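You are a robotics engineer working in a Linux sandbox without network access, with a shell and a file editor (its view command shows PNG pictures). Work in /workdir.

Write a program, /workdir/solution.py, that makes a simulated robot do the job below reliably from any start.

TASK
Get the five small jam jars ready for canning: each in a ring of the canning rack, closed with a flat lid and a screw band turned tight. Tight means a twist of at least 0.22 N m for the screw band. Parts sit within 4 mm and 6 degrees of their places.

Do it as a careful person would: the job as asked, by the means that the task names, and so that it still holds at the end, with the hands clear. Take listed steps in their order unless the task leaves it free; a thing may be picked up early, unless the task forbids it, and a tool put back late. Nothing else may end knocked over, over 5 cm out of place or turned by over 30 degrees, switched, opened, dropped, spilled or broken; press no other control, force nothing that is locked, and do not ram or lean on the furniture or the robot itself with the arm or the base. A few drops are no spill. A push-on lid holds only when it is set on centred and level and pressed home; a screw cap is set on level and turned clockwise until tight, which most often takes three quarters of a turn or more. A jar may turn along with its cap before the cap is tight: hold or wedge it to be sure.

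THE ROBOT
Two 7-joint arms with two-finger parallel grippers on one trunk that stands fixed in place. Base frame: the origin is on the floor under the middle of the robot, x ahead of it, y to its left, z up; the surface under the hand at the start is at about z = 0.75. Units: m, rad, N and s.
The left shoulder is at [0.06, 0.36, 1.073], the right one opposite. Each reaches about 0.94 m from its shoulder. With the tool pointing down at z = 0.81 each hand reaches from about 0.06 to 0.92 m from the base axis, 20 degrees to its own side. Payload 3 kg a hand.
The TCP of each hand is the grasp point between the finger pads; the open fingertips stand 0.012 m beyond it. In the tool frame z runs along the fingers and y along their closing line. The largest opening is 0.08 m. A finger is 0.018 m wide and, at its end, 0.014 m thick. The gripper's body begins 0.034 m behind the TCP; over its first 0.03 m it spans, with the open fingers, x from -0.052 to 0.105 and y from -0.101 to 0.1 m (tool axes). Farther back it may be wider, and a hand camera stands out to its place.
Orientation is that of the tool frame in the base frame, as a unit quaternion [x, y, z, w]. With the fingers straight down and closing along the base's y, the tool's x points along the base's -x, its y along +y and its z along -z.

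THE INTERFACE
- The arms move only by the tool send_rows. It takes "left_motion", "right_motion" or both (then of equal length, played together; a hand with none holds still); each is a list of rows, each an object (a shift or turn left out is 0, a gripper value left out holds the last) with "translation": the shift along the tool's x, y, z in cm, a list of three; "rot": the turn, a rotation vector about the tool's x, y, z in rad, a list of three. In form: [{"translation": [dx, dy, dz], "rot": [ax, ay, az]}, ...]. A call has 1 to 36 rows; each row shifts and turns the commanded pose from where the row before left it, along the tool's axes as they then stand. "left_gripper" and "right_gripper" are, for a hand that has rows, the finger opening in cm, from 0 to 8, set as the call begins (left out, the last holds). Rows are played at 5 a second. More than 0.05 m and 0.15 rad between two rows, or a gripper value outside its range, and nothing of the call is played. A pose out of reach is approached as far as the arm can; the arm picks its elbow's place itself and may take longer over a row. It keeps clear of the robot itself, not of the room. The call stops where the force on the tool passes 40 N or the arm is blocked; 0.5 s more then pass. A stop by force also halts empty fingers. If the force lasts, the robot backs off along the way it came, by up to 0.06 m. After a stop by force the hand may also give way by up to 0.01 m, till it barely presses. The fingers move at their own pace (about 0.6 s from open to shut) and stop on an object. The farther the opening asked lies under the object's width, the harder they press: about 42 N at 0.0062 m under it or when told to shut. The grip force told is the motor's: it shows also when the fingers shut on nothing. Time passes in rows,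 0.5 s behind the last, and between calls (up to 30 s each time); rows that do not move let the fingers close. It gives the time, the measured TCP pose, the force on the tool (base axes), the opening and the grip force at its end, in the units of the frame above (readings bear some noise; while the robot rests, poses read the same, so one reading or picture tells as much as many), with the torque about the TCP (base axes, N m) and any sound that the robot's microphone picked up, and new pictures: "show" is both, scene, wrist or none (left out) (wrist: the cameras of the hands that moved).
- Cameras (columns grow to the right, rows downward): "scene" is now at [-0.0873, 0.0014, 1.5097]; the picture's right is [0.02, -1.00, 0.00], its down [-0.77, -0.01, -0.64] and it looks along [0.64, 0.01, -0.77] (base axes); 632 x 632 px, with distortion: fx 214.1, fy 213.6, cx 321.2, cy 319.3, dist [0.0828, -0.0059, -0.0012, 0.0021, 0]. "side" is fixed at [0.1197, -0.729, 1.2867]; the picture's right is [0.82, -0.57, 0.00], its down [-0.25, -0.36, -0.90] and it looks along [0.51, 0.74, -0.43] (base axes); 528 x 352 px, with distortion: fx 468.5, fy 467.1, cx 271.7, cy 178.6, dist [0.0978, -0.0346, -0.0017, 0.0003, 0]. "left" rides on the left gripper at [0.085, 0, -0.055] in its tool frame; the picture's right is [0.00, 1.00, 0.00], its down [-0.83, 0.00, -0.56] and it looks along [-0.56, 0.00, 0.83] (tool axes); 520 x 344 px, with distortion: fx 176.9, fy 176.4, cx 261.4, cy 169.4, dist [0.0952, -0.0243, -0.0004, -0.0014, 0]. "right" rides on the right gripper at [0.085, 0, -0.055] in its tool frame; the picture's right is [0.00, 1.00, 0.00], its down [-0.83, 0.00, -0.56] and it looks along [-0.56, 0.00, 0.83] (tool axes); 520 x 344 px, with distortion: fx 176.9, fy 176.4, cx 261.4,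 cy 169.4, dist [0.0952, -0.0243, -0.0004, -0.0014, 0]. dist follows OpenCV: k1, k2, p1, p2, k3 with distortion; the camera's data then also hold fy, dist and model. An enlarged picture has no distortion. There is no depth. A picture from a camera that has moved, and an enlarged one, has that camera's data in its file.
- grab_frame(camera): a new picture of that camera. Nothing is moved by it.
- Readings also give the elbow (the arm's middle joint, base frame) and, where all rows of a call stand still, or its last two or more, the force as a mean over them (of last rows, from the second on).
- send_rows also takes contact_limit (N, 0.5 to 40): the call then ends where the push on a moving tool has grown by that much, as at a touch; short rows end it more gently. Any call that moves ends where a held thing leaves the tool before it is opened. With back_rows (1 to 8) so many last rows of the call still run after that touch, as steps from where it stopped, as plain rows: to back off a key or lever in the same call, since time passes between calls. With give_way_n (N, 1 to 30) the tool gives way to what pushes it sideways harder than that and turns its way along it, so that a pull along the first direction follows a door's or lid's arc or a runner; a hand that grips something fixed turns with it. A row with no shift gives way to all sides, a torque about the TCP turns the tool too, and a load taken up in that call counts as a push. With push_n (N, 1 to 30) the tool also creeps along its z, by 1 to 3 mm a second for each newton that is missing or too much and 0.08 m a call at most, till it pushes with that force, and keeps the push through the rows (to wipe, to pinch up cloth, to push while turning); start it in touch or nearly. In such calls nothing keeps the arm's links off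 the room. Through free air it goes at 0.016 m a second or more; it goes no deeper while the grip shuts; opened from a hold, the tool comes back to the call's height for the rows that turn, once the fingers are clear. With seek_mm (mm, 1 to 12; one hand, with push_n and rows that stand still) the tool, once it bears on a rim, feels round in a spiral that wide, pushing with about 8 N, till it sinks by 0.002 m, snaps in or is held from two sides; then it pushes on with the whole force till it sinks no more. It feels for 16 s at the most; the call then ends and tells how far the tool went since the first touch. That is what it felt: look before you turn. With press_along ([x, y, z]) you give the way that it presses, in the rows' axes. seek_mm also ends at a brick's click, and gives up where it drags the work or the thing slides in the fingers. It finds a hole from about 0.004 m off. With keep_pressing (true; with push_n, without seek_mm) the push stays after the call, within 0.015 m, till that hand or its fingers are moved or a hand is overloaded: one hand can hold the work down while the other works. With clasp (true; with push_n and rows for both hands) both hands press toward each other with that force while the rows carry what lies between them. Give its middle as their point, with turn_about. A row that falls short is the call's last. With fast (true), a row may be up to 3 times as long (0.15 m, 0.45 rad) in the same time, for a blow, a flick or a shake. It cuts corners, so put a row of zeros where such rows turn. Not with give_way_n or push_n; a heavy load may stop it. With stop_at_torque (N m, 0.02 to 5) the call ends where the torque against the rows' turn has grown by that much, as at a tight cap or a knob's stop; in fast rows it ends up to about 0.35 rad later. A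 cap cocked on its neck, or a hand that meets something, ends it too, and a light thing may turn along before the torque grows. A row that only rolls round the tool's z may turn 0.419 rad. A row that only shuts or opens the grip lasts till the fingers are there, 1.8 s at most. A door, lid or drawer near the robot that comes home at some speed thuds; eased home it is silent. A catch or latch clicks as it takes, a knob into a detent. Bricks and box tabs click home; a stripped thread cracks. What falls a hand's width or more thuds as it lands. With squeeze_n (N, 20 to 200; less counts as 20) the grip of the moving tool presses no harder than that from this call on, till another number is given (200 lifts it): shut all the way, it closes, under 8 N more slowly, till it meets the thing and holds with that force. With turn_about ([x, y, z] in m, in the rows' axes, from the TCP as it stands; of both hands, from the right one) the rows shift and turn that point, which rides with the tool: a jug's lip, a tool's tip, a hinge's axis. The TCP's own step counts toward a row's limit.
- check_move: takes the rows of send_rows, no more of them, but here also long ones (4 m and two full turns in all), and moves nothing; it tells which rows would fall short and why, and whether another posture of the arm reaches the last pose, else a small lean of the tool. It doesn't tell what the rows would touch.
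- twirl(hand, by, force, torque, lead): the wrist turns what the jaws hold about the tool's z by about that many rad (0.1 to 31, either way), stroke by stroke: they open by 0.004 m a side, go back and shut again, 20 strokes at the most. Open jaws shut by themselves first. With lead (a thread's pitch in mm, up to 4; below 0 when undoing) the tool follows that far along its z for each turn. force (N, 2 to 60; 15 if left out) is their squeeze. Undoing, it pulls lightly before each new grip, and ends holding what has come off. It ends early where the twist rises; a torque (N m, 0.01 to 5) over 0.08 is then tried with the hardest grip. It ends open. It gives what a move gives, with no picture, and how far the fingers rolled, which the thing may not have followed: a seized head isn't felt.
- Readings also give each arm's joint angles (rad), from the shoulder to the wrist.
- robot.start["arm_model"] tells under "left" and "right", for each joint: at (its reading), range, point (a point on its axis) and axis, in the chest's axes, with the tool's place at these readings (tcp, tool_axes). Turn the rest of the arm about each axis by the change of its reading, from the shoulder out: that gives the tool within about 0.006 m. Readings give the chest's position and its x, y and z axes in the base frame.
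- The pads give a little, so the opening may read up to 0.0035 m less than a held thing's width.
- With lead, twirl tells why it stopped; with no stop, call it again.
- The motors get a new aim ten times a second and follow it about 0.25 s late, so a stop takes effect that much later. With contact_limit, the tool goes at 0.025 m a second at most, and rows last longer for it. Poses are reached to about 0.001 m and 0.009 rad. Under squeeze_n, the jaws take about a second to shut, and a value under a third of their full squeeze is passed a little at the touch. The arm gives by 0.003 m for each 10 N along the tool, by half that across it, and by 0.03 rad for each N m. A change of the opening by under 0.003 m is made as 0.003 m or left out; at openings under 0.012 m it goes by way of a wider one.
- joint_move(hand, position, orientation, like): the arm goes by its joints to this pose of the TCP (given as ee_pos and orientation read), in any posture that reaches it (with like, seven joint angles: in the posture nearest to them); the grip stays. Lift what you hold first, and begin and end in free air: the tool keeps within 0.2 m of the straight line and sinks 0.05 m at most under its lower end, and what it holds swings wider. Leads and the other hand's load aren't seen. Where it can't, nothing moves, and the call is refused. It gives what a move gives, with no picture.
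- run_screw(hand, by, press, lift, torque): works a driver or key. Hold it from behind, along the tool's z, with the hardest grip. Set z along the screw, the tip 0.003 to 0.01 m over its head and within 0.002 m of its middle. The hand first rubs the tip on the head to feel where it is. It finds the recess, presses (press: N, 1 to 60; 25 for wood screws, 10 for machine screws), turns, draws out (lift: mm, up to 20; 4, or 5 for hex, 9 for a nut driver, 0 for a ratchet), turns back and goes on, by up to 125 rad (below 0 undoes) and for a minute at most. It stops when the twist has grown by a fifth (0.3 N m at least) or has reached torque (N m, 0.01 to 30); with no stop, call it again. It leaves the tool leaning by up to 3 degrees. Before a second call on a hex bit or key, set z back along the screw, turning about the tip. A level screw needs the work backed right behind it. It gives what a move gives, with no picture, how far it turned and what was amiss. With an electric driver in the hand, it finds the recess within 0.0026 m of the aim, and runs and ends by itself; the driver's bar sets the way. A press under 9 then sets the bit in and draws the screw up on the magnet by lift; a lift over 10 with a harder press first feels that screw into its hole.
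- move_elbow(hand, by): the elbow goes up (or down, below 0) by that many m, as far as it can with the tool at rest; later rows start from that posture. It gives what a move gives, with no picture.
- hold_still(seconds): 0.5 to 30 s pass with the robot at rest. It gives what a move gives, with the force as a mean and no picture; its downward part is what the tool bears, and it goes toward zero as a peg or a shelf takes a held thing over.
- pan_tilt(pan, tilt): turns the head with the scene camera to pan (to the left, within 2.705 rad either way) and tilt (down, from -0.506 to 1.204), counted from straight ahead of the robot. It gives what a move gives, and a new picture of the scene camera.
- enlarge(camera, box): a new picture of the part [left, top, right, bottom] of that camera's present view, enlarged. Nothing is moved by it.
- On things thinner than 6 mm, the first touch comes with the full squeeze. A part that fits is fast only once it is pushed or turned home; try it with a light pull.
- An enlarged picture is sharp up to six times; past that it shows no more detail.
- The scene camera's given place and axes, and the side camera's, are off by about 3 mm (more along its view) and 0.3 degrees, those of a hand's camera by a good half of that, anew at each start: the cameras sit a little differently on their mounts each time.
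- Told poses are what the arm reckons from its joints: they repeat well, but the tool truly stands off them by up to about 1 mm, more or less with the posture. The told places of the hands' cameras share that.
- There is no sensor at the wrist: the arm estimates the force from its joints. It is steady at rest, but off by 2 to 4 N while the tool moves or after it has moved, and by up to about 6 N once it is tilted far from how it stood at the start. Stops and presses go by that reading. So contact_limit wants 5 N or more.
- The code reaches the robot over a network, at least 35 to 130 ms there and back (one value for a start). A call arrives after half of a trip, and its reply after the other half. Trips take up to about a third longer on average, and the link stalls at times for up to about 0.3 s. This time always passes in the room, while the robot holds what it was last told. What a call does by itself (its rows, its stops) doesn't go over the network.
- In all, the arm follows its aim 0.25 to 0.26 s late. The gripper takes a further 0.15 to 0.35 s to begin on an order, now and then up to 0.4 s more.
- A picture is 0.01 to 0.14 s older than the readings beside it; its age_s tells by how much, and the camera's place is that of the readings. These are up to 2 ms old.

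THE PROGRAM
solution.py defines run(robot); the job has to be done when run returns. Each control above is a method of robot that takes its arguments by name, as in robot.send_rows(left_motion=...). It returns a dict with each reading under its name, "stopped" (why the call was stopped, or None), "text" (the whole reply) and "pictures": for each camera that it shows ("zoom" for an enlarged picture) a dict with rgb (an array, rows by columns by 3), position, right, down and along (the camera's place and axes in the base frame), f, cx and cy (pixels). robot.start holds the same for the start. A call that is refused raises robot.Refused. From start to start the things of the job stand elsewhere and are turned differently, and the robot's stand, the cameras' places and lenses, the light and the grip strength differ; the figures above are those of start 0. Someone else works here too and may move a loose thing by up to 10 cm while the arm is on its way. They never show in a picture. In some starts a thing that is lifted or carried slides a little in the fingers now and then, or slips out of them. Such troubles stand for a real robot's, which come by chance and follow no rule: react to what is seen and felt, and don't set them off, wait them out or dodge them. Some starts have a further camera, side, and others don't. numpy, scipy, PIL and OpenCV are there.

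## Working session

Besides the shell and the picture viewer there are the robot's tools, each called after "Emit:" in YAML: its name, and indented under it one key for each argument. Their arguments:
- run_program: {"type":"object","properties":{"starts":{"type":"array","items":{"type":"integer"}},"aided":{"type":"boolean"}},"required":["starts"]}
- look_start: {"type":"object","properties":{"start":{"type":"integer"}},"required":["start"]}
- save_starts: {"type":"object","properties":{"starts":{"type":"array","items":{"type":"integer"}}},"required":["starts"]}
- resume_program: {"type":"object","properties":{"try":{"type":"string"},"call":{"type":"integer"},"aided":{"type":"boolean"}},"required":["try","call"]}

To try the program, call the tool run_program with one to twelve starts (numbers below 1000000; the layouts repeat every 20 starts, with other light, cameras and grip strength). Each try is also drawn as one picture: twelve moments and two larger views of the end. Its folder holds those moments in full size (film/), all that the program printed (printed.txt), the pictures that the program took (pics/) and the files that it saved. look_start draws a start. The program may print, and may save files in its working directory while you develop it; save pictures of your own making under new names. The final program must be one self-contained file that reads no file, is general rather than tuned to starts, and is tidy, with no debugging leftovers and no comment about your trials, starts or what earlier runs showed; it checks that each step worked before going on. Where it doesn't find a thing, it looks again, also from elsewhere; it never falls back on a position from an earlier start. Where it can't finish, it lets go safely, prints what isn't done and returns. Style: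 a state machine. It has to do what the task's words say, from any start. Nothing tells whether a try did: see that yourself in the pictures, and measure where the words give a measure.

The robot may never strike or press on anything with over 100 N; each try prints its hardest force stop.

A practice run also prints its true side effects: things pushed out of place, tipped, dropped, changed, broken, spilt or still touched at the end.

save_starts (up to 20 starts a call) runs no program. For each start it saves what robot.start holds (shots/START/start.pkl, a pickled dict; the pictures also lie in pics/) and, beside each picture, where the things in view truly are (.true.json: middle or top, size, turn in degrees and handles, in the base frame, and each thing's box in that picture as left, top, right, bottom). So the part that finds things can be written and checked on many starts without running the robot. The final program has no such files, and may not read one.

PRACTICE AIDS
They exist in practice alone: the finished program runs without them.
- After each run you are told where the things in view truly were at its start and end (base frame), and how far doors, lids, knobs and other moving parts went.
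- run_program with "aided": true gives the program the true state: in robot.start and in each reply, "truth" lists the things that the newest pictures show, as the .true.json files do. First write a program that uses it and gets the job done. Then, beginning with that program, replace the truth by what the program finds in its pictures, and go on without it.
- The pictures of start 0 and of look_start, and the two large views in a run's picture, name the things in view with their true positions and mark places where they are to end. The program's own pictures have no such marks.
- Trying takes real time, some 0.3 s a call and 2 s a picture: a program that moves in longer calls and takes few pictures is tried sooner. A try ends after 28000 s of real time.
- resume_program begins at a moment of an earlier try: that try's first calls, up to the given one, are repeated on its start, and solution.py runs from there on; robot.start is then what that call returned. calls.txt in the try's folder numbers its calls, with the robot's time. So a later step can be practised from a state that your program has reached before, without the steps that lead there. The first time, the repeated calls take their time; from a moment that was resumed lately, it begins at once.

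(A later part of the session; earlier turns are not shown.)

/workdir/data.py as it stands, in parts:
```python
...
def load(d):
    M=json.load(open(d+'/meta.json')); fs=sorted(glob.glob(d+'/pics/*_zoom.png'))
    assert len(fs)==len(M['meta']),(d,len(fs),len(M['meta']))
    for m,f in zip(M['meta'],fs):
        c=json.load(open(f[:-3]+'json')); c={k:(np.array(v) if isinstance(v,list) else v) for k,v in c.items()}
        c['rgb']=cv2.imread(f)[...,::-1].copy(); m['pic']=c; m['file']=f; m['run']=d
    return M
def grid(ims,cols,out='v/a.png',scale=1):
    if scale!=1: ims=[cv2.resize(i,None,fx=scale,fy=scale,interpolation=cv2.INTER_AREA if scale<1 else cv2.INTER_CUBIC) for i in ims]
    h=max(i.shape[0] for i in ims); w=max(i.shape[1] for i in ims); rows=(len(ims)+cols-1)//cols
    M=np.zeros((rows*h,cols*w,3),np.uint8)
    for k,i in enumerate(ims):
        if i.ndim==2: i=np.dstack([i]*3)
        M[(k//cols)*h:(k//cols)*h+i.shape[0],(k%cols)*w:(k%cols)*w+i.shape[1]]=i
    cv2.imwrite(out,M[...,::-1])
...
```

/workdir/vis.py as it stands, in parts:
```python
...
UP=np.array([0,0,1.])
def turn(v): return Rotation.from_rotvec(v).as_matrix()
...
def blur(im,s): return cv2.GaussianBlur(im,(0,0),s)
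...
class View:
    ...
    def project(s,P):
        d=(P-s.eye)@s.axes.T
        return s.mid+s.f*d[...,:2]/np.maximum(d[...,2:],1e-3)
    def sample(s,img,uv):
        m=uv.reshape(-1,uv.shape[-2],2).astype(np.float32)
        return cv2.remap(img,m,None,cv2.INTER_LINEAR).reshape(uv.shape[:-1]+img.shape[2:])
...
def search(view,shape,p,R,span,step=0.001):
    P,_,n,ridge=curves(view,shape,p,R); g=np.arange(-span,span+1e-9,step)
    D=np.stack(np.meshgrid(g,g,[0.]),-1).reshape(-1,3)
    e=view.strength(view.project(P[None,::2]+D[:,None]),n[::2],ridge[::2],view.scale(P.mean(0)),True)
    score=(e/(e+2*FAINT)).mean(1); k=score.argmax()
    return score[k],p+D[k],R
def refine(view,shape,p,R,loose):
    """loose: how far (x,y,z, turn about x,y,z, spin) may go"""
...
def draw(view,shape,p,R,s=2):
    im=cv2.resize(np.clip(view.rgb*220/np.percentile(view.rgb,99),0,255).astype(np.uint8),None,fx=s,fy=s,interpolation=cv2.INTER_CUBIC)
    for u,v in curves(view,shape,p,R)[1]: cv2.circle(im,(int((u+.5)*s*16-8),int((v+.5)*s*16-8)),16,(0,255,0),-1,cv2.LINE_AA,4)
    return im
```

View /workdir/v/a.png

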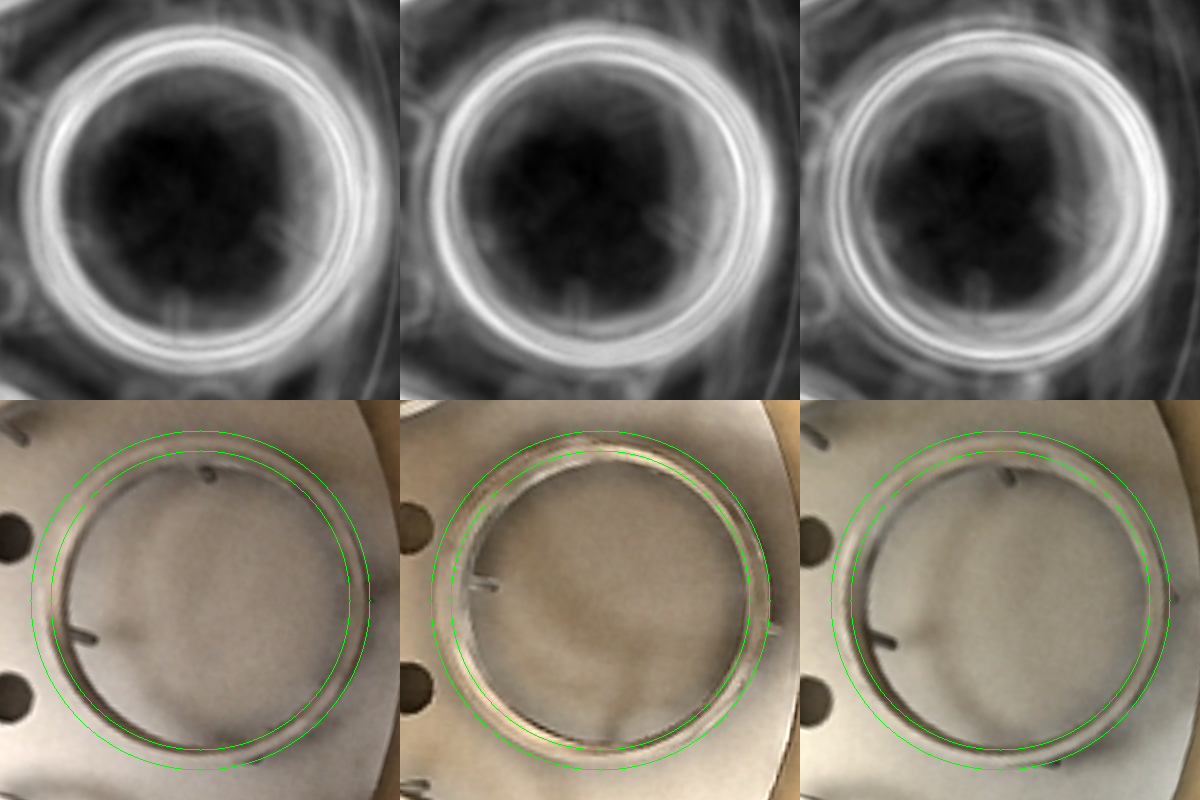

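```bash
cd /workdir && rm -f v/a.png && sed -i "s/^G.update(rr=0.072.*/G.update(rr=0.074,ro=0.033,ri=0.0306,rz=0.025,pr=0.112,h1=0.030,h2=0.094,hole=0.0057)/" vis.py && cat > tv6.py <<'E'
from data import *
from vis import *
import time
S=(20,21,22,24,26,28,30,31,32,36)
rng=np.random.default_rng(0); ims=[]; fits=[]
def lying(a,ph): return turn(UP*a)@turn([0,np.pi/2,0])@turn(UP*ph)
for s in S:
    M=load('runs/008_start%d'%s)
    for m in M['meta']:
        if m['tag']!='jar' or m['target']['tilt']<5: continue
        t=m['target']; v=View(m['pic']); c=np.array(t['centre']); c0=c+rng.uniform(-1,1,3)*[.012,.012,.001]
        t0=time.time()
        if t['tilt']>45:
            shape=jar_side; Rs=[lying(a,ph) for a in np.radians(np.arange(0,360,10)) for ph in(0,2.1,4.2)]; loose=[.1,.1,.002,1e-6,1e-6,1,1e-6]
        else:
            shape=jar_mouth; Rs=[turn(0.28*np.array([np.cos(a),np.sin(a),0]))@turn(UP*ph) for a in np.arange(8)*np.pi/4 for ph in np.arange(6)*np.pi/3]; loose=[.1,.1,.02,.3,.3,1e-6,1e-6]
        H=sorted([search(v,shape,c0-R[:,2]*0.037,R,0.021,0.0015) for R in Rs],key=lambda h:-h[0])[:6]
        q,p,R,x=max([refine(v,shape,p,R,loose) for _,p,R in H],key=lambda f:f[0])
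        T=Rot.from_quat(m['read'][m['cam']+'_orientation']).as_matrix()
        print(s,t['tilt'],'q %.2f'%q,'err tool',(T.T@(p+R[:,2]*0.037-c)*1000).round(1),'axis',R[:,2].round(2),'%.2fs'%(time.time()-t0),np.round([h[0] for h in H],2))
        im=draw(v,shape,p,R,2); u,w_=(2*v.project(p+R[:,2]*0.037)).astype(int); ims.append(im[max(w_-250,0):w_+250,max(u-270,0):u+270])
grid(ims[:16],4,scale=0.68)
E
python3 tv6.py
```

```text
20 90 q 0.66 err tool [ 2.2 -4.3 -1.7] axis [ 0.05  1.   -0.  ] 1.04s [0.67 0.63 0.6  0.57 0.54 0.53]
20 90 q 0.40 err tool [-3.6  1.3 -0.6] axis [0.03 1.   0.  ] 1.13s [0.56 0.56 0.5  0.46 0.46 0.43]
21 90 q 0.51 err tool [-1.8  0.2  1.2] axis [-1.    0.05  0.  ] 1.14s [0.45 0.45 0.42 0.41 0.4  0.39]
21 90 q 0.51 err tool [ 0.4  0.4 -0. ] axis [-1.    0.04 -0.  ] 1.09s [0.5  0.48 0.47 0.45 0.44 0.41]
22 90 q 0.55 err tool [-0.7 -2.9 -1.4] axis [-0.04  1.   -0.  ] 1.02s [0.67 0.65 0.6  0.59 0.57 0.52]
22 90 q 0.53 err tool [-1.8 -0.9 -1. ] axis [-0.04  1.   -0.  ] 1.11s [0.66 0.65 0.61 0.58 0.57 0.49]
22 90 q 0.67 err tool [ 0.  -2.7 -3. ] axis [0.12 0.99 0.  ] 1.16s [0.64 0.61 0.61 0.58 0.56 0.55]
22 90 q 0.65 err tool [ 0.1 -2.8 -3.1] axis [0.11 0.99 0.  ] 1.11s [0.63 0.61 0.51 0.51 0.51 0.49]
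24 15 q 0.66 err tool [ 1.5 -0.1  0.7] axis [-0.25  0.    0.97] 0.43s [0.71 0.66 0.63 0.61 0.6  0.58]
24 15 q 0.70 err tool [1.  0.3 0.1] axis [-0.26  0.    0.97] 0.43s [0.91 0.81 0.75 0.67 0.66 0.65]
26 90 q 0.31 err tool [-2.2  2.4  1.4] axis [ 1.    0.07 -0.  ] 1.01s [0.45 0.42 0.41 0.4  0.4  0.38]
26 90 q 0.58 err tool [-1.5  0.   0.6] axis [-1.   -0.08  0.  ] 1.08s [0.55 0.51 0.49 0.49 0.47 0.45]
30 90 q 0.58 err tool [ 0.4 -1.8 -0.8] axis [-1.    0.03  0.  ] 1.01s [0.61 0.56 0.52 0.51 0.5  0.43]
30 90 q 0.61 err tool [ 0.5 -2.  -0.9] axis [-1.    0.03 -0.  ] 0.98s [0.66 0.62 0.54 0.54 0.52 0.49]
31 90 q 0.66 err tool [ 2.4 -4.6 -0.9] axis [ 0.15  0.99 -0.  ] 0.98s [0.71 0.71 0.65 0.62 0.61 0.53]
31 90 q 0.64 err tool [ 3.5 -3.9 -1.4] axis [ 0.15  0.99 -0.  ] 0.96s [0.62 0.61 0.59 0.52 0.49 0.46]
36 18 q 0.69 err tool [ 2.7 -1.5 -1.5] axis [0.02 0.31 0.95] 0.39s [0.84 0.76 0.6  0.58 0.56 0.53]
36 18 q 0.69 err tool [ 2.7 -1.3 -1.7] axis [0.02 0.31 0.95] 0.40s [0.8  0.7  0.67 0.61 0.61 0.6 ]
```

View /workdir/v/a.png

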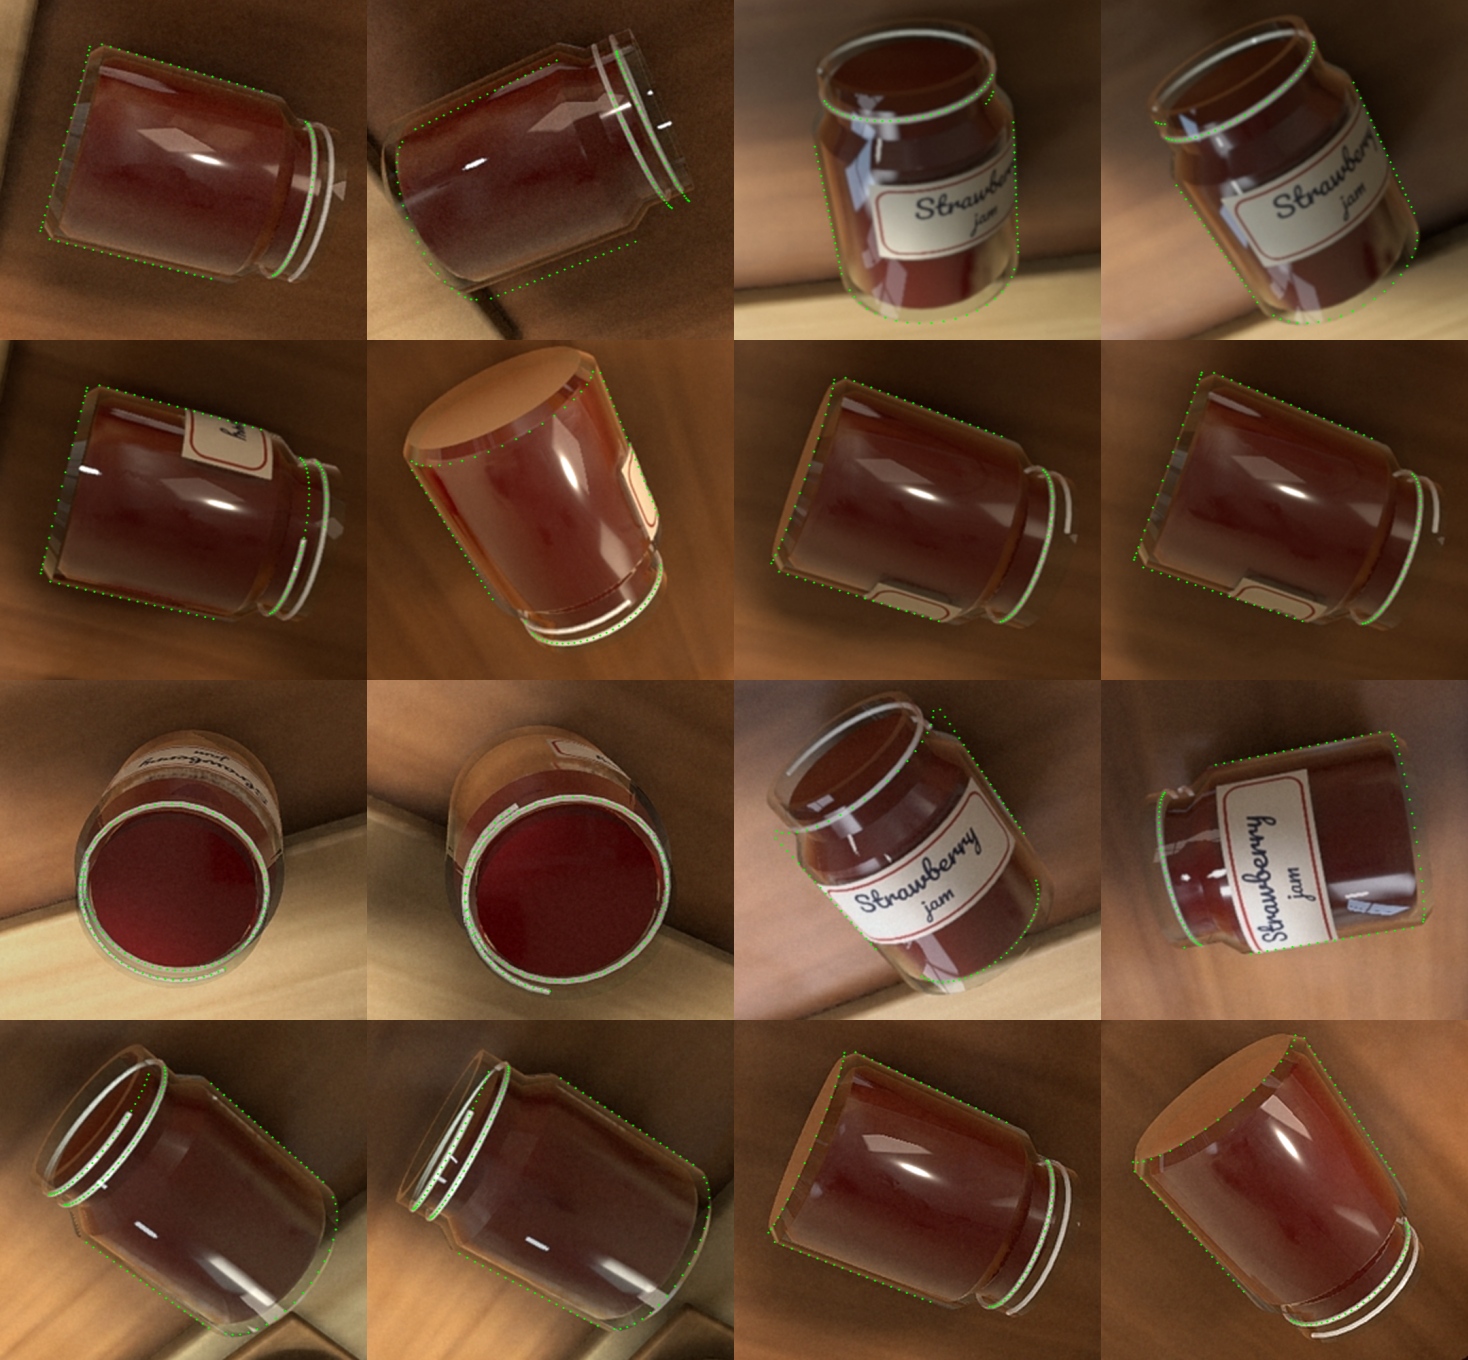

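```bash
cd /workdir && cat > tv7.py <<'E'
from data import *
from vis import *
S=(20,21,22,24,26,28,30,31,32,36)
np.set_printoptions(precision=2,suppress=True,linewidth=200)
ims=[]
for s in S:
    M=load('runs/008_start%d'%s); hs=[View(m['pic']) for m in M['meta'] if m['tag']=='head']
    row=[]
    for v in hs:
        L=np.log(blur(v.rgb,1)+6); ab=np.dstack([L[...,0]-L[...,1],L[...,1]-L[...,2]])
        X,Y=np.meshgrid(np.arange(.35,.48,.005),np.arange(-.3,.4,.005)); uv=v.project(np.dstack([X,Y,X*0+.75])); ok=((uv>0)&(uv<631)).all(-1)
        ref=np.median(v.sample(ab,uv)[ok],0); d=ab-ref
        print(s,'ref',ref,end=' | ')
        red=np.clip((d[...,0]-d[...,1]-0.3)/0.5,0,1); gold=np.clip((d[...,1]-0.2)/0.5,0,1); steel=np.clip((-d[...,0]-d[...,1]-0.35)/0.4,0,1); board=np.clip((-d[...,0]-0.05)/0.25,0,1)
        if s in(21,26,30,32): ims.append((np.dstack([red,np.maximum(gold,0.3*board),steel])*255).astype(np.uint8))
    print()
grid(ims,4,scale=0.6)
E
python3 tv7.py
```

```text
20 ref [0.41 0.39] | 20 ref [0.35 0.32] | 
21 ref [0.38 0.43] | 21 ref [0.34 0.36] | 
22 ref [0.38 0.48] | 22 ref [0.31 0.36] | 
24 ref [0.32 0.4 ] | 24 ref [0.31 0.36] | 
26 ref [0.3  0.29] | 26 ref [0.26 0.2 ] | 
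28 ref [0.34 0.39] | 28 ref [0.31 0.35] | 
30 ref [0.34 0.44] | 30 ref [0.32 0.41] | 
31 ref [0.36 0.38] | 31 ref [0.33 0.32] | 
32 ref [0.4 0.4] | 32 ref [0.35 0.3 ] | 
36 ref [0.4  0.45] | 36 ref [0.37 0.39] | 
```

View /workdir/v/a.png

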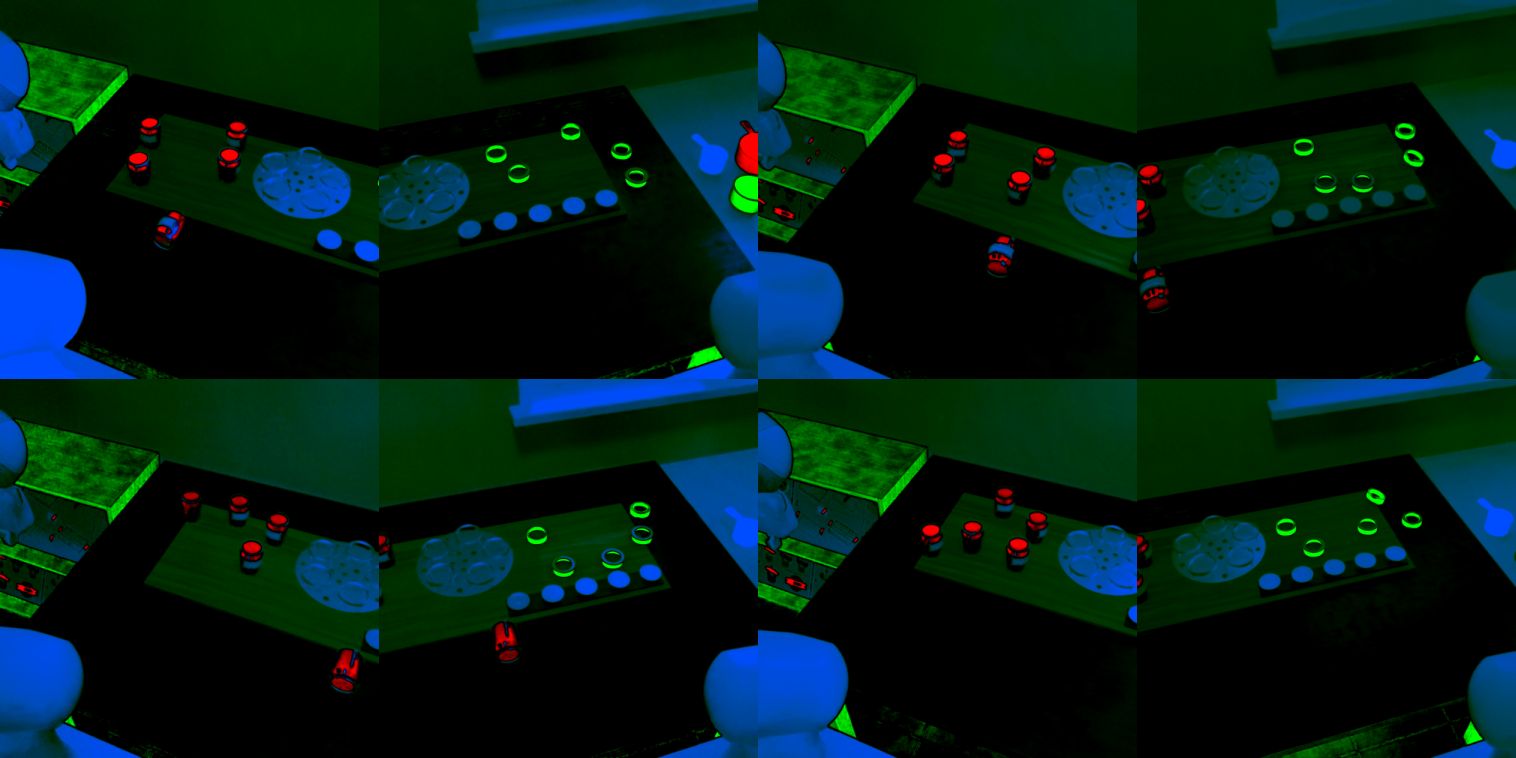

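```bash
cd /workdir && cat > solution.py <<'E'
import numpy as np, json, pickle
from scipy.spatial.transform import Rotation as Rot
DOWN=np.diag([-1.,1.,-1.])
def rv(v): return Rot.from_rotvec(v).as_matrix()
def rows(p0,R0,p1,R1,n):
    r=Rot.from_matrix(R0.T@R1).as_rotvec(); out=[];R=R0
    for i in range(n):
        out.append({'translation':(R.T@(p1-p0)/n*100).tolist(),'rot':(r/n).tolist()}); R=R@rv(r/n)
    return out
def run(robot):
    L=robot.start
    pose=lambda h:(np.array(L[h+'_ee_pos']),Rot.from_quat(L[h+'_orientation']).as_matrix())
    L=robot.send_rows(left_motion=rows(*pose('left'),np.array([0.32,0.58,1.0]),DOWN,14),right_motion=rows(*pose('right'),np.array([0.32,-0.58,1.0]),DOWN,14))
    c=robot.pan_tilt(pan=0,tilt=0.8)['pictures']['scene']; f=c['f']; pics=[]
    for u in(-0.8,-0.3,0.2):
        r=robot.enlarge(camera='scene',box=[int(c['cx']+f*u),int(c['cy']-0.27*f),int(c['cx']+f*(u+0.6)),int(c['cy']+0.33*f)]); pics.append(r['pictures']['zoom'])
    pickle.dump(dict(pics=pics,truth=robot.start['truth']),open('survey.pkl','wb'))
    for m in (rows(*pose('left'),np.array([0.5,0.2,0.9]),rv([0,0,-1.0])@DOWN,2),rows(*pose('left'),np.array([0.95,0.2,0.9]),DOWN,3),[{'rot':[0,0,-1.5]}]*2):
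        r=robot.check_move(left_motion=m); open('check.txt','a').write(repr({k:v for k,v in r.items() if k!='truth'})+'\n')
E
```

```text
(no output)
```

Emit:
run_program:
  starts: [40,41,42,44,46,49,50,51,52,56]
  aided: true

```text
start 40: the program ran to its end; ended at 6 s after 8 calls; force stops 0; side effects: none; picture: runs/009_start40/film.png
truly, at the start (base frame, m): canning rack middle [0.707, 0.088, 0.774], turned -92.0 degrees; small jam jar middle [0.788, 0.277, 0.799], turned 178.0 degrees; flat lid middle [0.547, 0.001, 0.781], turned -92.0 degrees; small jam jar middle [0.645, 0.357, 0.799], turned -65.0 degrees; flat lid middle [0.545, -0.074, 0.781], turned -92.0 degrees; small jam jar middle [0.764, 0.551, 0.777], turned 177.0 degrees; flat lid middle [0.542, -0.149, 0.781], turned -92.0 degrees; small jam jar middle [0.684, 0.266, 0.799], turned 35.0 degrees; flat lid middle [0.54, -0.224, 0.781], turned -92.0 degrees; small jam jar middle [0.542, 0.152, 0.799], turned -96.0 degrees; flat lid middle [0.538, -0.299, 0.781], turned -92.0 degrees; screw band middle [0.776, -0.104, 0.769], turned -92.0 degrees; screw band middle [0.752, -0.225, 0.769], turned -2.0 degrees; screw band middle [0.637, -0.352, 0.766], turned 73.0 degrees; screw band middle [0.619, -0.129, 0.769], turned -158.0 degrees; screw band middle [0.737, -0.341, 0.769], turned -113.0 degrees
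truly, at the end (base frame, m): canning rack middle [0.707, 0.088, 0.774], turned -92.0 degrees; small jam jar middle [0.788, 0.277, 0.799], turned 178.0 degrees; flat lid middle [0.547, 0.001, 0.781], turned -92.0 degrees; small jam jar middle [0.645, 0.357, 0.799], turned -65.0 degrees; flat lid middle [0.545, -0.074, 0.781], turned -92.0 degrees; small jam jar middle [0.764, 0.551, 0.777], turned 177.0 degrees; flat lid middle [0.542, -0.149, 0.781], turned -92.0 degrees; small jam jar middle [0.684, 0.266, 0.799], turned 35.0 degrees; flat lid middle [0.54, -0.224, 0.781], turned -92.0 degrees; small jam jar middle [0.542, 0.152, 0.799], turned -96.0 degrees; flat lid middle [0.538, -0.299, 0.781], turned -92.0 degrees; screw band middle [0.776, -0.104, 0.769], turned -92.0 degrees; screw band middle [0.752, -0.225, 0.769], turned -2.0 degrees; screw band middle [0.637, -0.352, 0.766], turned 73.0 degrees; screw band middle [0.619, -0.129, 0.769], turned -158.0 degrees; screw band middle [0.737, -0.341, 0.769], turned -113.0 degrees

start 41: the program ran to its end; ended at 5 s after 8 calls; force stops 0; side effects: none; picture: runs/009_start41/film.png
truly, at the start (base frame, m): canning rack middle [0.705, 0.086, 0.774], turned -90.0 degrees; small jam jar middle [0.766, 0.266, 0.799], turned -115.0 degrees; flat lid middle [0.548, -0.005, 0.781], turned -90.0 degrees; small jam jar middle [0.572, 0.435, 0.799], turned -175.0 degrees; flat lid middle [0.547, -0.08, 0.781], turned -90.0 degrees; small jam jar middle [0.698, 0.468, 0.799], turned -93.0 degrees; flat lid middle [0.547, -0.155, 0.781], turned -90.0 degrees; small jam jar middle [0.661, 0.25, 0.799], turned 23.0 degrees; flat lid middle [0.546, -0.23, 0.781], turned -90.0 degrees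; small jam jar middle [0.449, 0.304, 0.778], turned 87.0 degrees; flat lid middle [0.546, -0.305, 0.781], turned -90.0 degrees; screw band middle [0.779, -0.104, 0.769], turned -90.0 degrees; screw band middle [0.806, -0.305, 0.769], turned -3.0 degrees; screw band middle [0.609, -0.406, 0.757], turned -52.0 degrees; screw band middle [0.695, -0.142, 0.769], turned -84.0 degrees; screw band middle [0.71, -0.409, 0.757], turned -61.0 degrees
truly, at the end (base frame, m): canning rack middle [0.705, 0.086, 0.774], turned -90.0 degrees; small jam jar middle [0.766, 0.266, 0.799], turned -115.0 degrees; flat lid middle [0.548, -0.005, 0.781], turned -90.0 degrees; small jam jar middle [0.572, 0.435, 0.799], turned -175.0 degrees; flat lid middle [0.547, -0.08, 0.781], turned -90.0 degrees; small jam jar middle [0.698, 0.468, 0.799], turned -93.0 degrees; flat lid middle [0.547, -0.155, 0.781], turned -90.0 degrees; small jam jar middle [0.661, 0.25, 0.799], turned 23.0 degrees; flat lid middle [0.546, -0.23, 0.781], turned -90.0 degrees; small jam jar middle [0.449, 0.304, 0.778], turned 87.0 degrees; flat lid middle [0.546, -0.305, 0.781], turned -90.0 degrees; screw band middle [0.779, -0.104, 0.769], turned -90.0 degrees; screw band middle [0.806, -0.305, 0.769], turned -3.0 degrees; screw band middle [0.609, -0.406, 0.757], turned -52.0 degrees; screw band middle [0.695, -0.142, 0.769], turned -84.0 degrees; screw band middle [0.71, -0.409, 0.757], turned -61.0 degrees

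start 42: the program ran to its end; ended at 5 s after 8 calls; force stops 0; side effects: none; picture: runs/009_start42/film.png
truly, at the start (base frame, m): canning rack middle [0.705, 0.081, 0.774], turned -90.0 degrees; small jam jar middle [0.788, 0.245, 0.799], turned 81.0 degrees; flat lid middle [0.548, -0.011, 0.781], turned -90.0 degrees; small jam jar middle [0.616, 0.552, 0.777], turned -178.0 degrees; flat lid middle [0.548, -0.086, 0.781], turned -90.0 degrees; small jam jar middle [0.745, 0.56, 0.777], turned -7.0 degrees; flat lid middle [0.548, -0.161, 0.781], turned -90.0 degrees; small jam jar middle [0.606, 0.263, 0.799], turned 45.0 degrees; flat lid middle [0.548, -0.236, 0.781], turned -90.0 degrees; small jam jar middle [0.552, 0.356, 0.799], turned -51.0 degrees; flat lid middle [0.548, -0.311, 0.781], turned -90.0 degrees; screw band middle [0.776, -0.151, 0.769], turned 28.0 degrees; screw band middle [0.773, -0.293, 0.769], turned 76.0 degrees; screw band middle [0.747, -0.386, 0.757], turned -17.0 degrees; screw band middle [0.668, -0.083, 0.769], turned 162.0 degrees; screw band middle [0.636, -0.214, 0.769], turned -118.0 degrees
truly, at the end (base frame, m): canning rack middle [0.705, 0.081, 0.774], turned -90.0 degrees; small jam jar middle [0.788, 0.245, 0.799], turned 81.0 degrees; flat lid middle [0.548, -0.011, 0.781], turned -90.0 degrees; small jam jar middle [0.616, 0.552, 0.777], turned -178.0 degrees; flat lid middle [0.548, -0.086, 0.781], turned -90.0 degrees; small jam jar middle [0.745, 0.56, 0.777], turned -7.0 degrees; flat lid middle [0.548, -0.161, 0.781], turned -90.0 degrees; small jam jar middle [0.606, 0.263, 0.799], turned 45.0 degrees; flat lid middle [0.548, -0.236, 0.781], turned -90.0 degrees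; small jam jar middle [0.552, 0.356, 0.799], turned -51.0 degrees; flat lid middle [0.548, -0.311, 0.781], turned -90.0 degrees; screw band middle [0.776, -0.151, 0.769], turned 28.0 degrees; screw band middle [0.773, -0.293, 0.769], turned 76.0 degrees; screw band middle [0.747, -0.386, 0.757], turned -17.0 degrees; screw band middle [0.668, -0.083, 0.769], turned 162.0 degrees; screw band middle [0.636, -0.214, 0.769], turned -118.0 degrees

start 44: the program ran to its end; ended at 5 s after 8 calls; force stops 0; side effects: none; picture: runs/009_start44/film.png
truly, at the start (base frame, m): canning rack middle [0.76, 0.039, 0.774], turned -91.0 degrees; small jam jar middle [0.835, 0.243, 0.799], turned -99.0 degrees; flat lid middle [0.602, -0.05, 0.781], turned -91.0 degrees; small jam jar middle [0.536, 0.178, 0.792], turned -125.0 degrees; flat lid middle [0.6, -0.125, 0.781], turned -91.0 degrees; small jam jar middle [0.847, 0.338, 0.799], turned 79.0 degrees; flat lid middle [0.599, -0.2, 0.781], turned -91.0 degrees; small jam jar middle [0.683, 0.204, 0.799], turned 104.0 degrees; flat lid middle [0.597, -0.275, 0.781], turned -91.0 degrees; small jam jar middle [0.666, 0.418, 0.799], turned -47.0 degrees; flat lid middle [0.596, -0.35, 0.781], turned -91.0 degrees; screw band middle [0.825, -0.164, 0.769], turned -177.0 degrees; screw band middle [0.856, -0.285, 0.769], turned 92.0 degrees; screw band middle [0.793, -0.376, 0.769], turned 37.0 degrees; screw band middle [0.71, -0.139, 0.769], turned 96.0 degrees; screw band middle [0.687, -0.259, 0.769], turned -179.0 degrees
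truly, at the end (base frame, m): canning rack middle [0.76, 0.039, 0.774], turned -91.0 degrees; small jam jar middle [0.835, 0.243, 0.799], turned -99.0 degrees; flat lid middle [0.602, -0.05, 0.781], turned -91.0 degrees; small jam jar middle [0.536, 0.178, 0.792], turned -125.0 degrees; flat lid middle [0.6, -0.125, 0.781], turned -91.0 degrees; small jam jar middle [0.847, 0.338, 0.799], turned 79.0 degrees; flat lid middle [0.599, -0.2, 0.781], turned -91.0 degrees; small jam jar middle [0.683, 0.204, 0.799], turned 104.0 degrees; flat lid middle [0.597, -0.275, 0.781], turned -91.0 degrees; small jam jar middle [0.666, 0.418, 0.799], turned -47.0 degrees; flat lid middle [0.596, -0.35, 0.781], turned -91.0 degrees; screw band middle [0.825, -0.164, 0.769], turned -177.0 degrees; screw band middle [0.856, -0.285, 0.769], turned 92.0 degrees; screw band middle [0.793, -0.376, 0.769], turned 37.0 degrees; screw band middle [0.71, -0.139, 0.769], turned 96.0 degrees; screw band middle [0.687, -0.259, 0.769], turned -179.0 degrees

start 46: the program ran to its end; ended at 5 s after 8 calls; force stops 0; side effects: none; picture: runs/009_start46/film.png
truly, at the start (base frame, m): canning rack middle [0.708, -0.036, 0.774], turned -92.0 degrees; small jam jar middle [0.728, 0.134, 0.799], turned 14.0 degrees; flat lid middle [0.548, -0.121, 0.781], turned -92.0 degrees; small jam jar middle [0.706, 0.341, 0.799], turned -90.0 degrees; flat lid middle [0.545, -0.196, 0.781], turned -92.0 degrees; small jam jar middle [0.45, 0.145, 0.777], turned 94.0 degrees; flat lid middle [0.542, -0.271, 0.781], turned -92.0 degrees; small jam jar middle [0.627, 0.164, 0.799], turned -129.0 degrees; flat lid middle [0.539, -0.346, 0.781], turned -92.0 degrees; small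 jam jar middle [0.615, 0.34, 0.799], turned -137.0 degrees; flat lid middle [0.536, -0.421, 0.781], turned -92.0 degrees; screw band middle [0.776, -0.228, 0.769], turned -92.0 degrees; screw band middle [0.612, -0.326, 0.769], turned 180.0 degrees; screw band middle [0.66, -0.479, 0.765], turned -81.0 degrees; screw band middle [0.636, -0.243, 0.769], turned -21.0 degrees; screw band middle [0.772, -0.506, 0.757], turned -46.0 degrees
truly, at the end (base frame, m): canning rack middle [0.708, -0.036, 0.774], turned -92.0 degrees; small jam jar middle [0.728, 0.134, 0.799], turned 14.0 degrees; flat lid middle [0.548, -0.121, 0.781], turned -92.0 degrees; small jam jar middle [0.706, 0.341, 0.799], turned -90.0 degrees; flat lid middle [0.545, -0.196, 0.781], turned -92.0 degrees; small jam jar middle [0.45, 0.145, 0.777], turned 94.0 degrees; flat lid middle [0.542, -0.271, 0.781], turned -92.0 degrees; small jam jar middle [0.627, 0.164, 0.799], turned -129.0 degrees; flat lid middle [0.539, -0.346, 0.781], turned -92.0 degrees; small jam jar middle [0.615, 0.34, 0.799], turned -137.0 degrees; flat lid middle [0.536, -0.421, 0.781], turned -92.0 degrees; screw band middle [0.776, -0.228, 0.769], turned -92.0 degrees; screw band middle [0.612, -0.326, 0.769], turned 180.0 degrees; screw band middle [0.66, -0.479, 0.765], turned -81.0 degrees; screw band middle [0.636, -0.243, 0.769], turned -21.0 degrees; screw band middle [0.772, -0.506, 0.757], turned -46.0 degrees

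start 49: the program ran to its end; ended at 5 s after 8 calls; force stops 0; side effects: none; picture: runs/009_start49/film.png
truly, at the start (base frame, m): canning rack middle [0.705, 0.181, 0.774], turned -90.0 degrees; small jam jar middle [0.712, 0.373, 0.799], turned -75.0 degrees; flat lid middle [0.548, 0.089, 0.781], turned -90.0 degrees; small jam jar middle [0.74, 0.456, 0.799], turned -101.0 degrees; flat lid middle [0.548, 0.014, 0.781], turned -90.0 degrees; small jam jar middle [0.713, 0.551, 0.799], turned -114.0 degrees; flat lid middle [0.548, -0.061, 0.781], turned -90.0 degrees; small jam jar middle [0.601, 0.356, 0.799], turned 130.0 degrees; flat lid middle [0.548, -0.136, 0.781], turned -90.0 degrees; small jam jar middle [0.445, 0.354, 0.777], turned 92.0 degrees; flat lid middle [0.548, -0.211, 0.781], turned -90.0 degrees; screw band middle [0.78, -0.009, 0.769], turned -90.0 degrees; screw band middle [0.702, -0.281, 0.757], turned 65.0 degrees; screw band middle [0.677, -0.142, 0.769], turned -90.0 degrees; screw band middle [0.645, -0.03, 0.769], turned 47.0 degrees; screw band middle [0.794, -0.285, 0.757], turned -171.0 degrees
truly, at the end (base frame, m): canning rack middle [0.705, 0.181, 0.774], turned -90.0 degrees; small jam jar middle [0.712, 0.373, 0.799], turned -75.0 degrees; flat lid middle [0.548, 0.089, 0.781], turned -90.0 degrees; small jam jar middle [0.74, 0.456, 0.799], turned -101.0 degrees; flat lid middle [0.548, 0.014, 0.781], turned -90.0 degrees; small jam jar middle [0.713, 0.551, 0.799], turned -114.0 degrees; flat lid middle [0.548, -0.061, 0.781], turned -90.0 degrees; small jam jar middle [0.601, 0.356, 0.799], turned 130.0 degrees; flat lid middle [0.548, -0.136, 0.781], turned -90.0 degrees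; small jam jar middle [0.445, 0.354, 0.777], turned 92.0 degrees; flat lid middle [0.548, -0.211, 0.781], turned -90.0 degrees; screw band middle [0.78, -0.009, 0.769], turned -90.0 degrees; screw band middle [0.702, -0.281, 0.757], turned 65.0 degrees; screw band middle [0.677, -0.142, 0.769], turned -90.0 degrees; screw band middle [0.645, -0.03, 0.769], turned 47.0 degrees; screw band middle [0.794, -0.285, 0.757], turned -171.0 degrees

start 50: the program ran to its end; ended at 6 s after 8 calls; force stops 0; side effects: none; picture: runs/009_start50/film.png
truly, at the start (base frame, m): canning rack middle [0.706, -0.016, 0.774], turned -177.0 degrees; small jam jar middle [0.757, 0.163, 0.799], turned -116.0 degrees; flat lid middle [0.535, -0.106, 0.781], turned -91.0 degrees; small jam jar middle [0.788, 0.27, 0.799], turned -47.0 degrees; flat lid middle [0.534, -0.181, 0.781], turned -91.0 degrees; small jam jar middle [0.758, 0.387, 0.799], turned 86.0 degrees; flat lid middle [0.533, -0.256, 0.781], turned -91.0 degrees; small jam jar middle [0.64, 0.19, 0.799], turned -49.0 degrees; flat lid middle [0.531, -0.331, 0.781], turned -91.0 degrees; small jam jar middle [0.443, -0.06, 0.778], turned -92.0 degrees; flat lid middle [0.53, -0.406, 0.781], turned -91.0 degrees; screw band middle [0.741, -0.197, 0.769], turned 142.0 degrees; screw band middle [0.773, -0.488, 0.757], turned 145.0 degrees; screw band middle [0.608, -0.346, 0.769], turned 166.0 degrees; screw band middle [0.617, -0.229, 0.769], turned 34.0 degrees; screw band middle [0.666, -0.445, 0.769], turned -36.0 degrees
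truly, at the end (base frame, m): canning rack middle [0.706, -0.016, 0.774], turned -177.0 degrees; small jam jar middle [0.757, 0.163, 0.799], turned -116.0 degrees; flat lid middle [0.535, -0.106, 0.781], turned -91.0 degrees; small jam jar middle [0.788, 0.27, 0.799], turned -47.0 degrees; flat lid middle [0.534, -0.181, 0.781], turned -91.0 degrees; small jam jar middle [0.758, 0.387, 0.799], turned 86.0 degrees; flat lid middle [0.533, -0.256, 0.781], turned -91.0 degrees; small jam jar middle [0.64, 0.19, 0.799], turned -49.0 degrees; flat lid middle [0.531, -0.331, 0.781], turned -91.0 degrees; small jam jar middle [0.443, -0.06, 0.778], turned -92.0 degrees; flat lid middle [0.53, -0.406, 0.781], turned -91.0 degrees; screw band middle [0.741, -0.197, 0.769], turned 142.0 degrees; screw band middle [0.773, -0.488, 0.757], turned 145.0 degrees; screw band middle [0.608, -0.346, 0.769], turned 166.0 degrees; screw band middle [0.617, -0.229, 0.769], turned 34.0 degrees; screw band middle [0.666, -0.445, 0.769], turned -36.0 degrees

start 51: the program ran to its end; ended at 5 s after 8 calls; force stops 0; side effects: none; picture: runs/009_start51/film.png
truly, at the start (base frame, m): canning rack middle [0.755, 0.131, 0.774], turned -90.0 degrees; small jam jar middle [0.815, 0.311, 0.799], turned -115.0 degrees; flat lid middle [0.598, 0.039, 0.781], turned -90.0 degrees; small jam jar middle [0.832, 0.42, 0.799], turned -119.0 degrees; flat lid middle [0.598, -0.036, 0.781], turned -90.0 degrees; small jam jar middle [0.807, 0.612, 0.777], turned 172.0 degrees; flat lid middle [0.598, -0.111, 0.781], turned -90.0 degrees; small jam jar middle [0.723, 0.333, 0.799], turned 26.0 degrees; flat lid middle [0.598, -0.186, 0.781], turned -90.0 degrees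; small jam jar middle [0.7, 0.432, 0.799], turned 47.0 degrees; flat lid middle [0.598, -0.261, 0.781], turned -90.0 degrees; screw band middle [0.794, -0.055, 0.769], turned -2.0 degrees; screw band middle [0.747, -0.342, 0.757], turned -115.0 degrees; screw band middle [0.664, -0.322, 0.764], turned 93.0 degrees; screw band middle [0.678, -0.071, 0.769], turned 30.0 degrees; screw band middle [0.691, -0.243, 0.769], turned -44.0 degrees
truly, at the end (base frame, m): canning rack middle [0.755, 0.131, 0.774], turned -90.0 degrees; small jam jar middle [0.815, 0.311, 0.799], turned -115.0 degrees; flat lid middle [0.598, 0.039, 0.781], turned -90.0 degrees; small jam jar middle [0.832, 0.42, 0.799], turned -119.0 degrees; flat lid middle [0.598, -0.036, 0.781], turned -90.0 degrees; small jam jar middle [0.807, 0.612, 0.777], turned 172.0 degrees; flat lid middle [0.598, -0.111, 0.781], turned -90.0 degrees; small jam jar middle [0.723, 0.333, 0.799], turned 26.0 degrees; flat lid middle [0.598, -0.186, 0.781], turned -90.0 degrees; small jam jar middle [0.7, 0.432, 0.799], turned 47.0 degrees; flat lid middle [0.598, -0.261, 0.781], turned -90.0 degrees; screw band middle [0.794, -0.055, 0.769], turned -2.0 degrees; screw band middle [0.747, -0.342, 0.757], turned -115.0 degrees; screw band middle [0.664, -0.322, 0.764], turned 93.0 degrees; screw band middle [0.678, -0.071, 0.769], turned 30.0 degrees; screw band middle [0.691, -0.243, 0.769], turned -44.0 degrees

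start 52: the program ran to its end; ended at 5 s after 8 calls; force stops 0; side effects: none; picture: runs/009_start52/film.png
truly, at the start (base frame, m): canning rack middle [0.761, -0.004, 0.774], turned -90.0 degrees; small jam jar middle [0.771, 0.173, 0.799], turned -1.0 degrees; flat lid middle [0.605, -0.097, 0.781], turned -90.0 degrees; small jam jar middle [0.678, 0.302, 0.799], turned 74.0 degrees; flat lid middle [0.605, -0.172, 0.781], turned -90.0 degrees; small jam jar middle [0.834, 0.275, 0.799], turned -52.0 degrees; flat lid middle [0.606, -0.247, 0.781], turned -90.0 degrees; small jam jar middle [0.662, 0.187, 0.799], turned -38.0 degrees; flat lid middle [0.606, -0.322, 0.781], turned -90.0 degrees; small jam jar middle [0.629, 0.387, 0.799], turned -16.0 degrees; flat lid middle [0.607, -0.397, 0.781], turned -90.0 degrees; screw band middle [0.79, -0.177, 0.769], turned 83.0 degrees; screw band middle [0.733, -0.376, 0.769], turned 0.0 degrees; screw band middle [0.736, -0.501, 0.757], turned -32.0 degrees; screw band middle [0.697, -0.224, 0.769], turned -176.0 degrees; screw band middle [0.848, -0.442, 0.767], turned -155.0 degrees
truly, at the end (base frame, m): canning rack middle [0.761, -0.004, 0.774], turned -90.0 degrees; small jam jar middle [0.771, 0.173, 0.799], turned -1.0 degrees; flat lid middle [0.605, -0.097, 0.781], turned -90.0 degrees; small jam jar middle [0.678, 0.302, 0.799], turned 74.0 degrees; flat lid middle [0.605, -0.172, 0.781], turned -90.0 degrees; small jam jar middle [0.834, 0.275, 0.799], turned -52.0 degrees; flat lid middle [0.606, -0.247, 0.781], turned -90.0 degrees; small jam jar middle [0.662, 0.187, 0.799], turned -38.0 degrees; flat lid middle [0.606, -0.322, 0.781], turned -90.0 degrees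; small jam jar middle [0.629, 0.387, 0.799], turned -16.0 degrees; flat lid middle [0.607, -0.397, 0.781], turned -90.0 degrees; screw band middle [0.79, -0.177, 0.769], turned 83.0 degrees; screw band middle [0.733, -0.376, 0.769], turned 0.0 degrees; screw band middle [0.736, -0.501, 0.757], turned -32.0 degrees; screw band middle [0.697, -0.224, 0.769], turned -176.0 degrees; screw band middle [0.848, -0.442, 0.767], turned -155.0 degrees

start 56: the program ran to its end; ended at 5 s after 8 calls; force stops 0; side effects: none; picture: runs/009_start56/film.png
truly, at the start (base frame, m): canning rack middle [0.717, 0.043, 0.774], turned -93.0 degrees; small jam jar middle [0.777, 0.208, 0.799], turned 169.0 degrees; flat lid middle [0.555, -0.041, 0.781], turned -93.0 degrees; small jam jar middle [0.781, 0.378, 0.799], turned -167.0 degrees; flat lid middle [0.551, -0.116, 0.781], turned -93.0 degrees; small jam jar middle [0.765, 0.476, 0.793], turned -148.0 degrees; flat lid middle [0.547, -0.191, 0.781], turned -93.0 degrees; small jam jar middle [0.663, 0.22, 0.799], turned -132.0 degrees; flat lid middle [0.543, -0.265, 0.781], turned -93.0 degrees; small jam jar middle [0.622, 0.441, 0.799], turned -44.0 degrees; flat lid middle [0.539, -0.34, 0.781], turned -93.0 degrees; screw band middle [0.767, -0.158, 0.769], turned -173.0 degrees; screw band middle [0.647, -0.422, 0.757], turned 136.0 degrees; screw band middle [0.778, -0.426, 0.757], turned 41.0 degrees; screw band middle [0.67, -0.18, 0.769], turned -93.0 degrees; screw band middle [0.661, -0.324, 0.769], turned 110.0 degrees
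truly, at the end (base frame, m): canning rack middle [0.717, 0.043, 0.774], turned -93.0 degrees; small jam jar middle [0.777, 0.208, 0.799], turned 169.0 degrees; flat lid middle [0.555, -0.041, 0.781], turned -93.0 degrees; small jam jar middle [0.781, 0.378, 0.799], turned -167.0 degrees; flat lid middle [0.551, -0.116, 0.781], turned -93.0 degrees; small jam jar middle [0.765, 0.476, 0.793], turned -148.0 degrees; flat lid middle [0.547, -0.191, 0.781], turned -93.0 degrees; small jam jar middle [0.663, 0.22, 0.799], turned -132.0 degrees; flat lid middle [0.543, -0.265, 0.781], turned -93.0 degrees; small jam jar middle [0.622, 0.441, 0.799], turned -44.0 degrees; flat lid middle [0.539, -0.34, 0.781], turned -93.0 degrees; screw band middle [0.767, -0.158, 0.769], turned -173.0 degrees; screw band middle [0.647, -0.422, 0.757], turned 136.0 degrees; screw band middle [0.778, -0.426, 0.757], turned 41.0 degrees; screw band middle [0.67, -0.18, 0.769], turned -93.0 degrees; screw band middle [0.661, -0.324, 0.769], turned 110.0 degrees
```

```bash
cd /workdir && rm -f v/a.png && cut -c1-900 runs/009_start40/check.txt; cat > sv.py <<'E'
from vis import *
def stitch(pics):
    f=1000.; size=(1600,600); mid=np.array([800.,270.]); total=0; count=0
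    for p in pics:
        k=f/p['f']; M=np.array([[k,0,mid[0]-k*p['cx']],[0,k,mid[1]-k*p['cy']]])
        w=cv2.warpAffine(np.pad(np.ones((p['rgb'].shape[0]-4,p['rgb'].shape[1]-4),np.float32),2),M,size)[...,None]+1e-6
        total=total+w*cv2.warpAffine(p['rgb'].astype(np.float32),M,size,borderMode=cv2.BORDER_REPLICATE); count=count+w
    return dict(pics[0],rgb=total/count,f=f,cx=mid[0],cy=mid[1])
E
python3 - <<'E'
from sv import *
import pickle,glob,data
ims=[]
for d in sorted(glob.glob('runs/009_*'))[:10]:
    S=pickle.load(open(d+'/survey.pkl','rb')); print([(p['f'],p['cx'],p['cy'],p['rgb'].shape) for p in S['pics']][:2])
    ims.append(stitch(S['pics'])['rgb'].astype(np.uint8))
data.grid([ims[2],ims[4]],1,scale=0.9)
E
```

```text
{'stopped': None, 'text': 'every row is in reach', 'every row is in reach': '', 'pictures': {}}
{'stopped': None, 'text': 'left hand would fall short: row 3 (row 3: the arm is stretched; short by 0.108 m and 0.0 rad; no clear posture reaches the last pose from here)', 'left hand would fall short': 'row 3 (row 3: the arm is stretched; short by 0.108 m and 0.0 rad; no clear posture reaches the last pose from here)', 'pictures': {}}
{'stopped': None, 'text': 'every row is in reach', 'every row is in reach': '', 'pictures': {}}
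[(1060.3, 830.9, 287.2, (632, 632, 3)), (1057.4, 319.6, 287.4, (632, 632, 3))]
[(1062.8, 832.4, 284.9, (632, 632, 3)), (1060.0, 317.4, 284.9, (632, 632, 3))]
[(1058.8, 829.2, 286.5, (632, 632, 3)), (1055.6, 317.3, 286.6, (632, 632, 3))]
[(1067.0, 835.0, 286.1, (632, 632, 3)), (1060.2, 317.3, 286.3, (632, 632, 3))]
[(1062.1, 829.4, 284.7, (632, 632, 3)), (1059.6, 317.3, 284.9, (632, 632, 3))]
[(1061.6, 832.4, 284.9, (632, 632, 3)), (1058.8, 317.4, 284.9, (632, 632, 3))]
[(1062.7, 829.6, 286.5, (632, 632, 3)), (1059.4, 317.3, 286.6, (632, 632, 3))]
[(1060.4, 830.6, 286.9, (632, 632, 3)), (1058.2, 317.3, 287.0, (632, 632, 3))]
[(1061.3, 829.2, 285.3, (632, 632, 3)), (1058.6, 317.3, 285.4, (632, 632, 3))]
[(1065.1, 831.8, 286.7, (632, 632, 3)), (1058.4, 319.1, 286.8, (632, 632, 3))]
```

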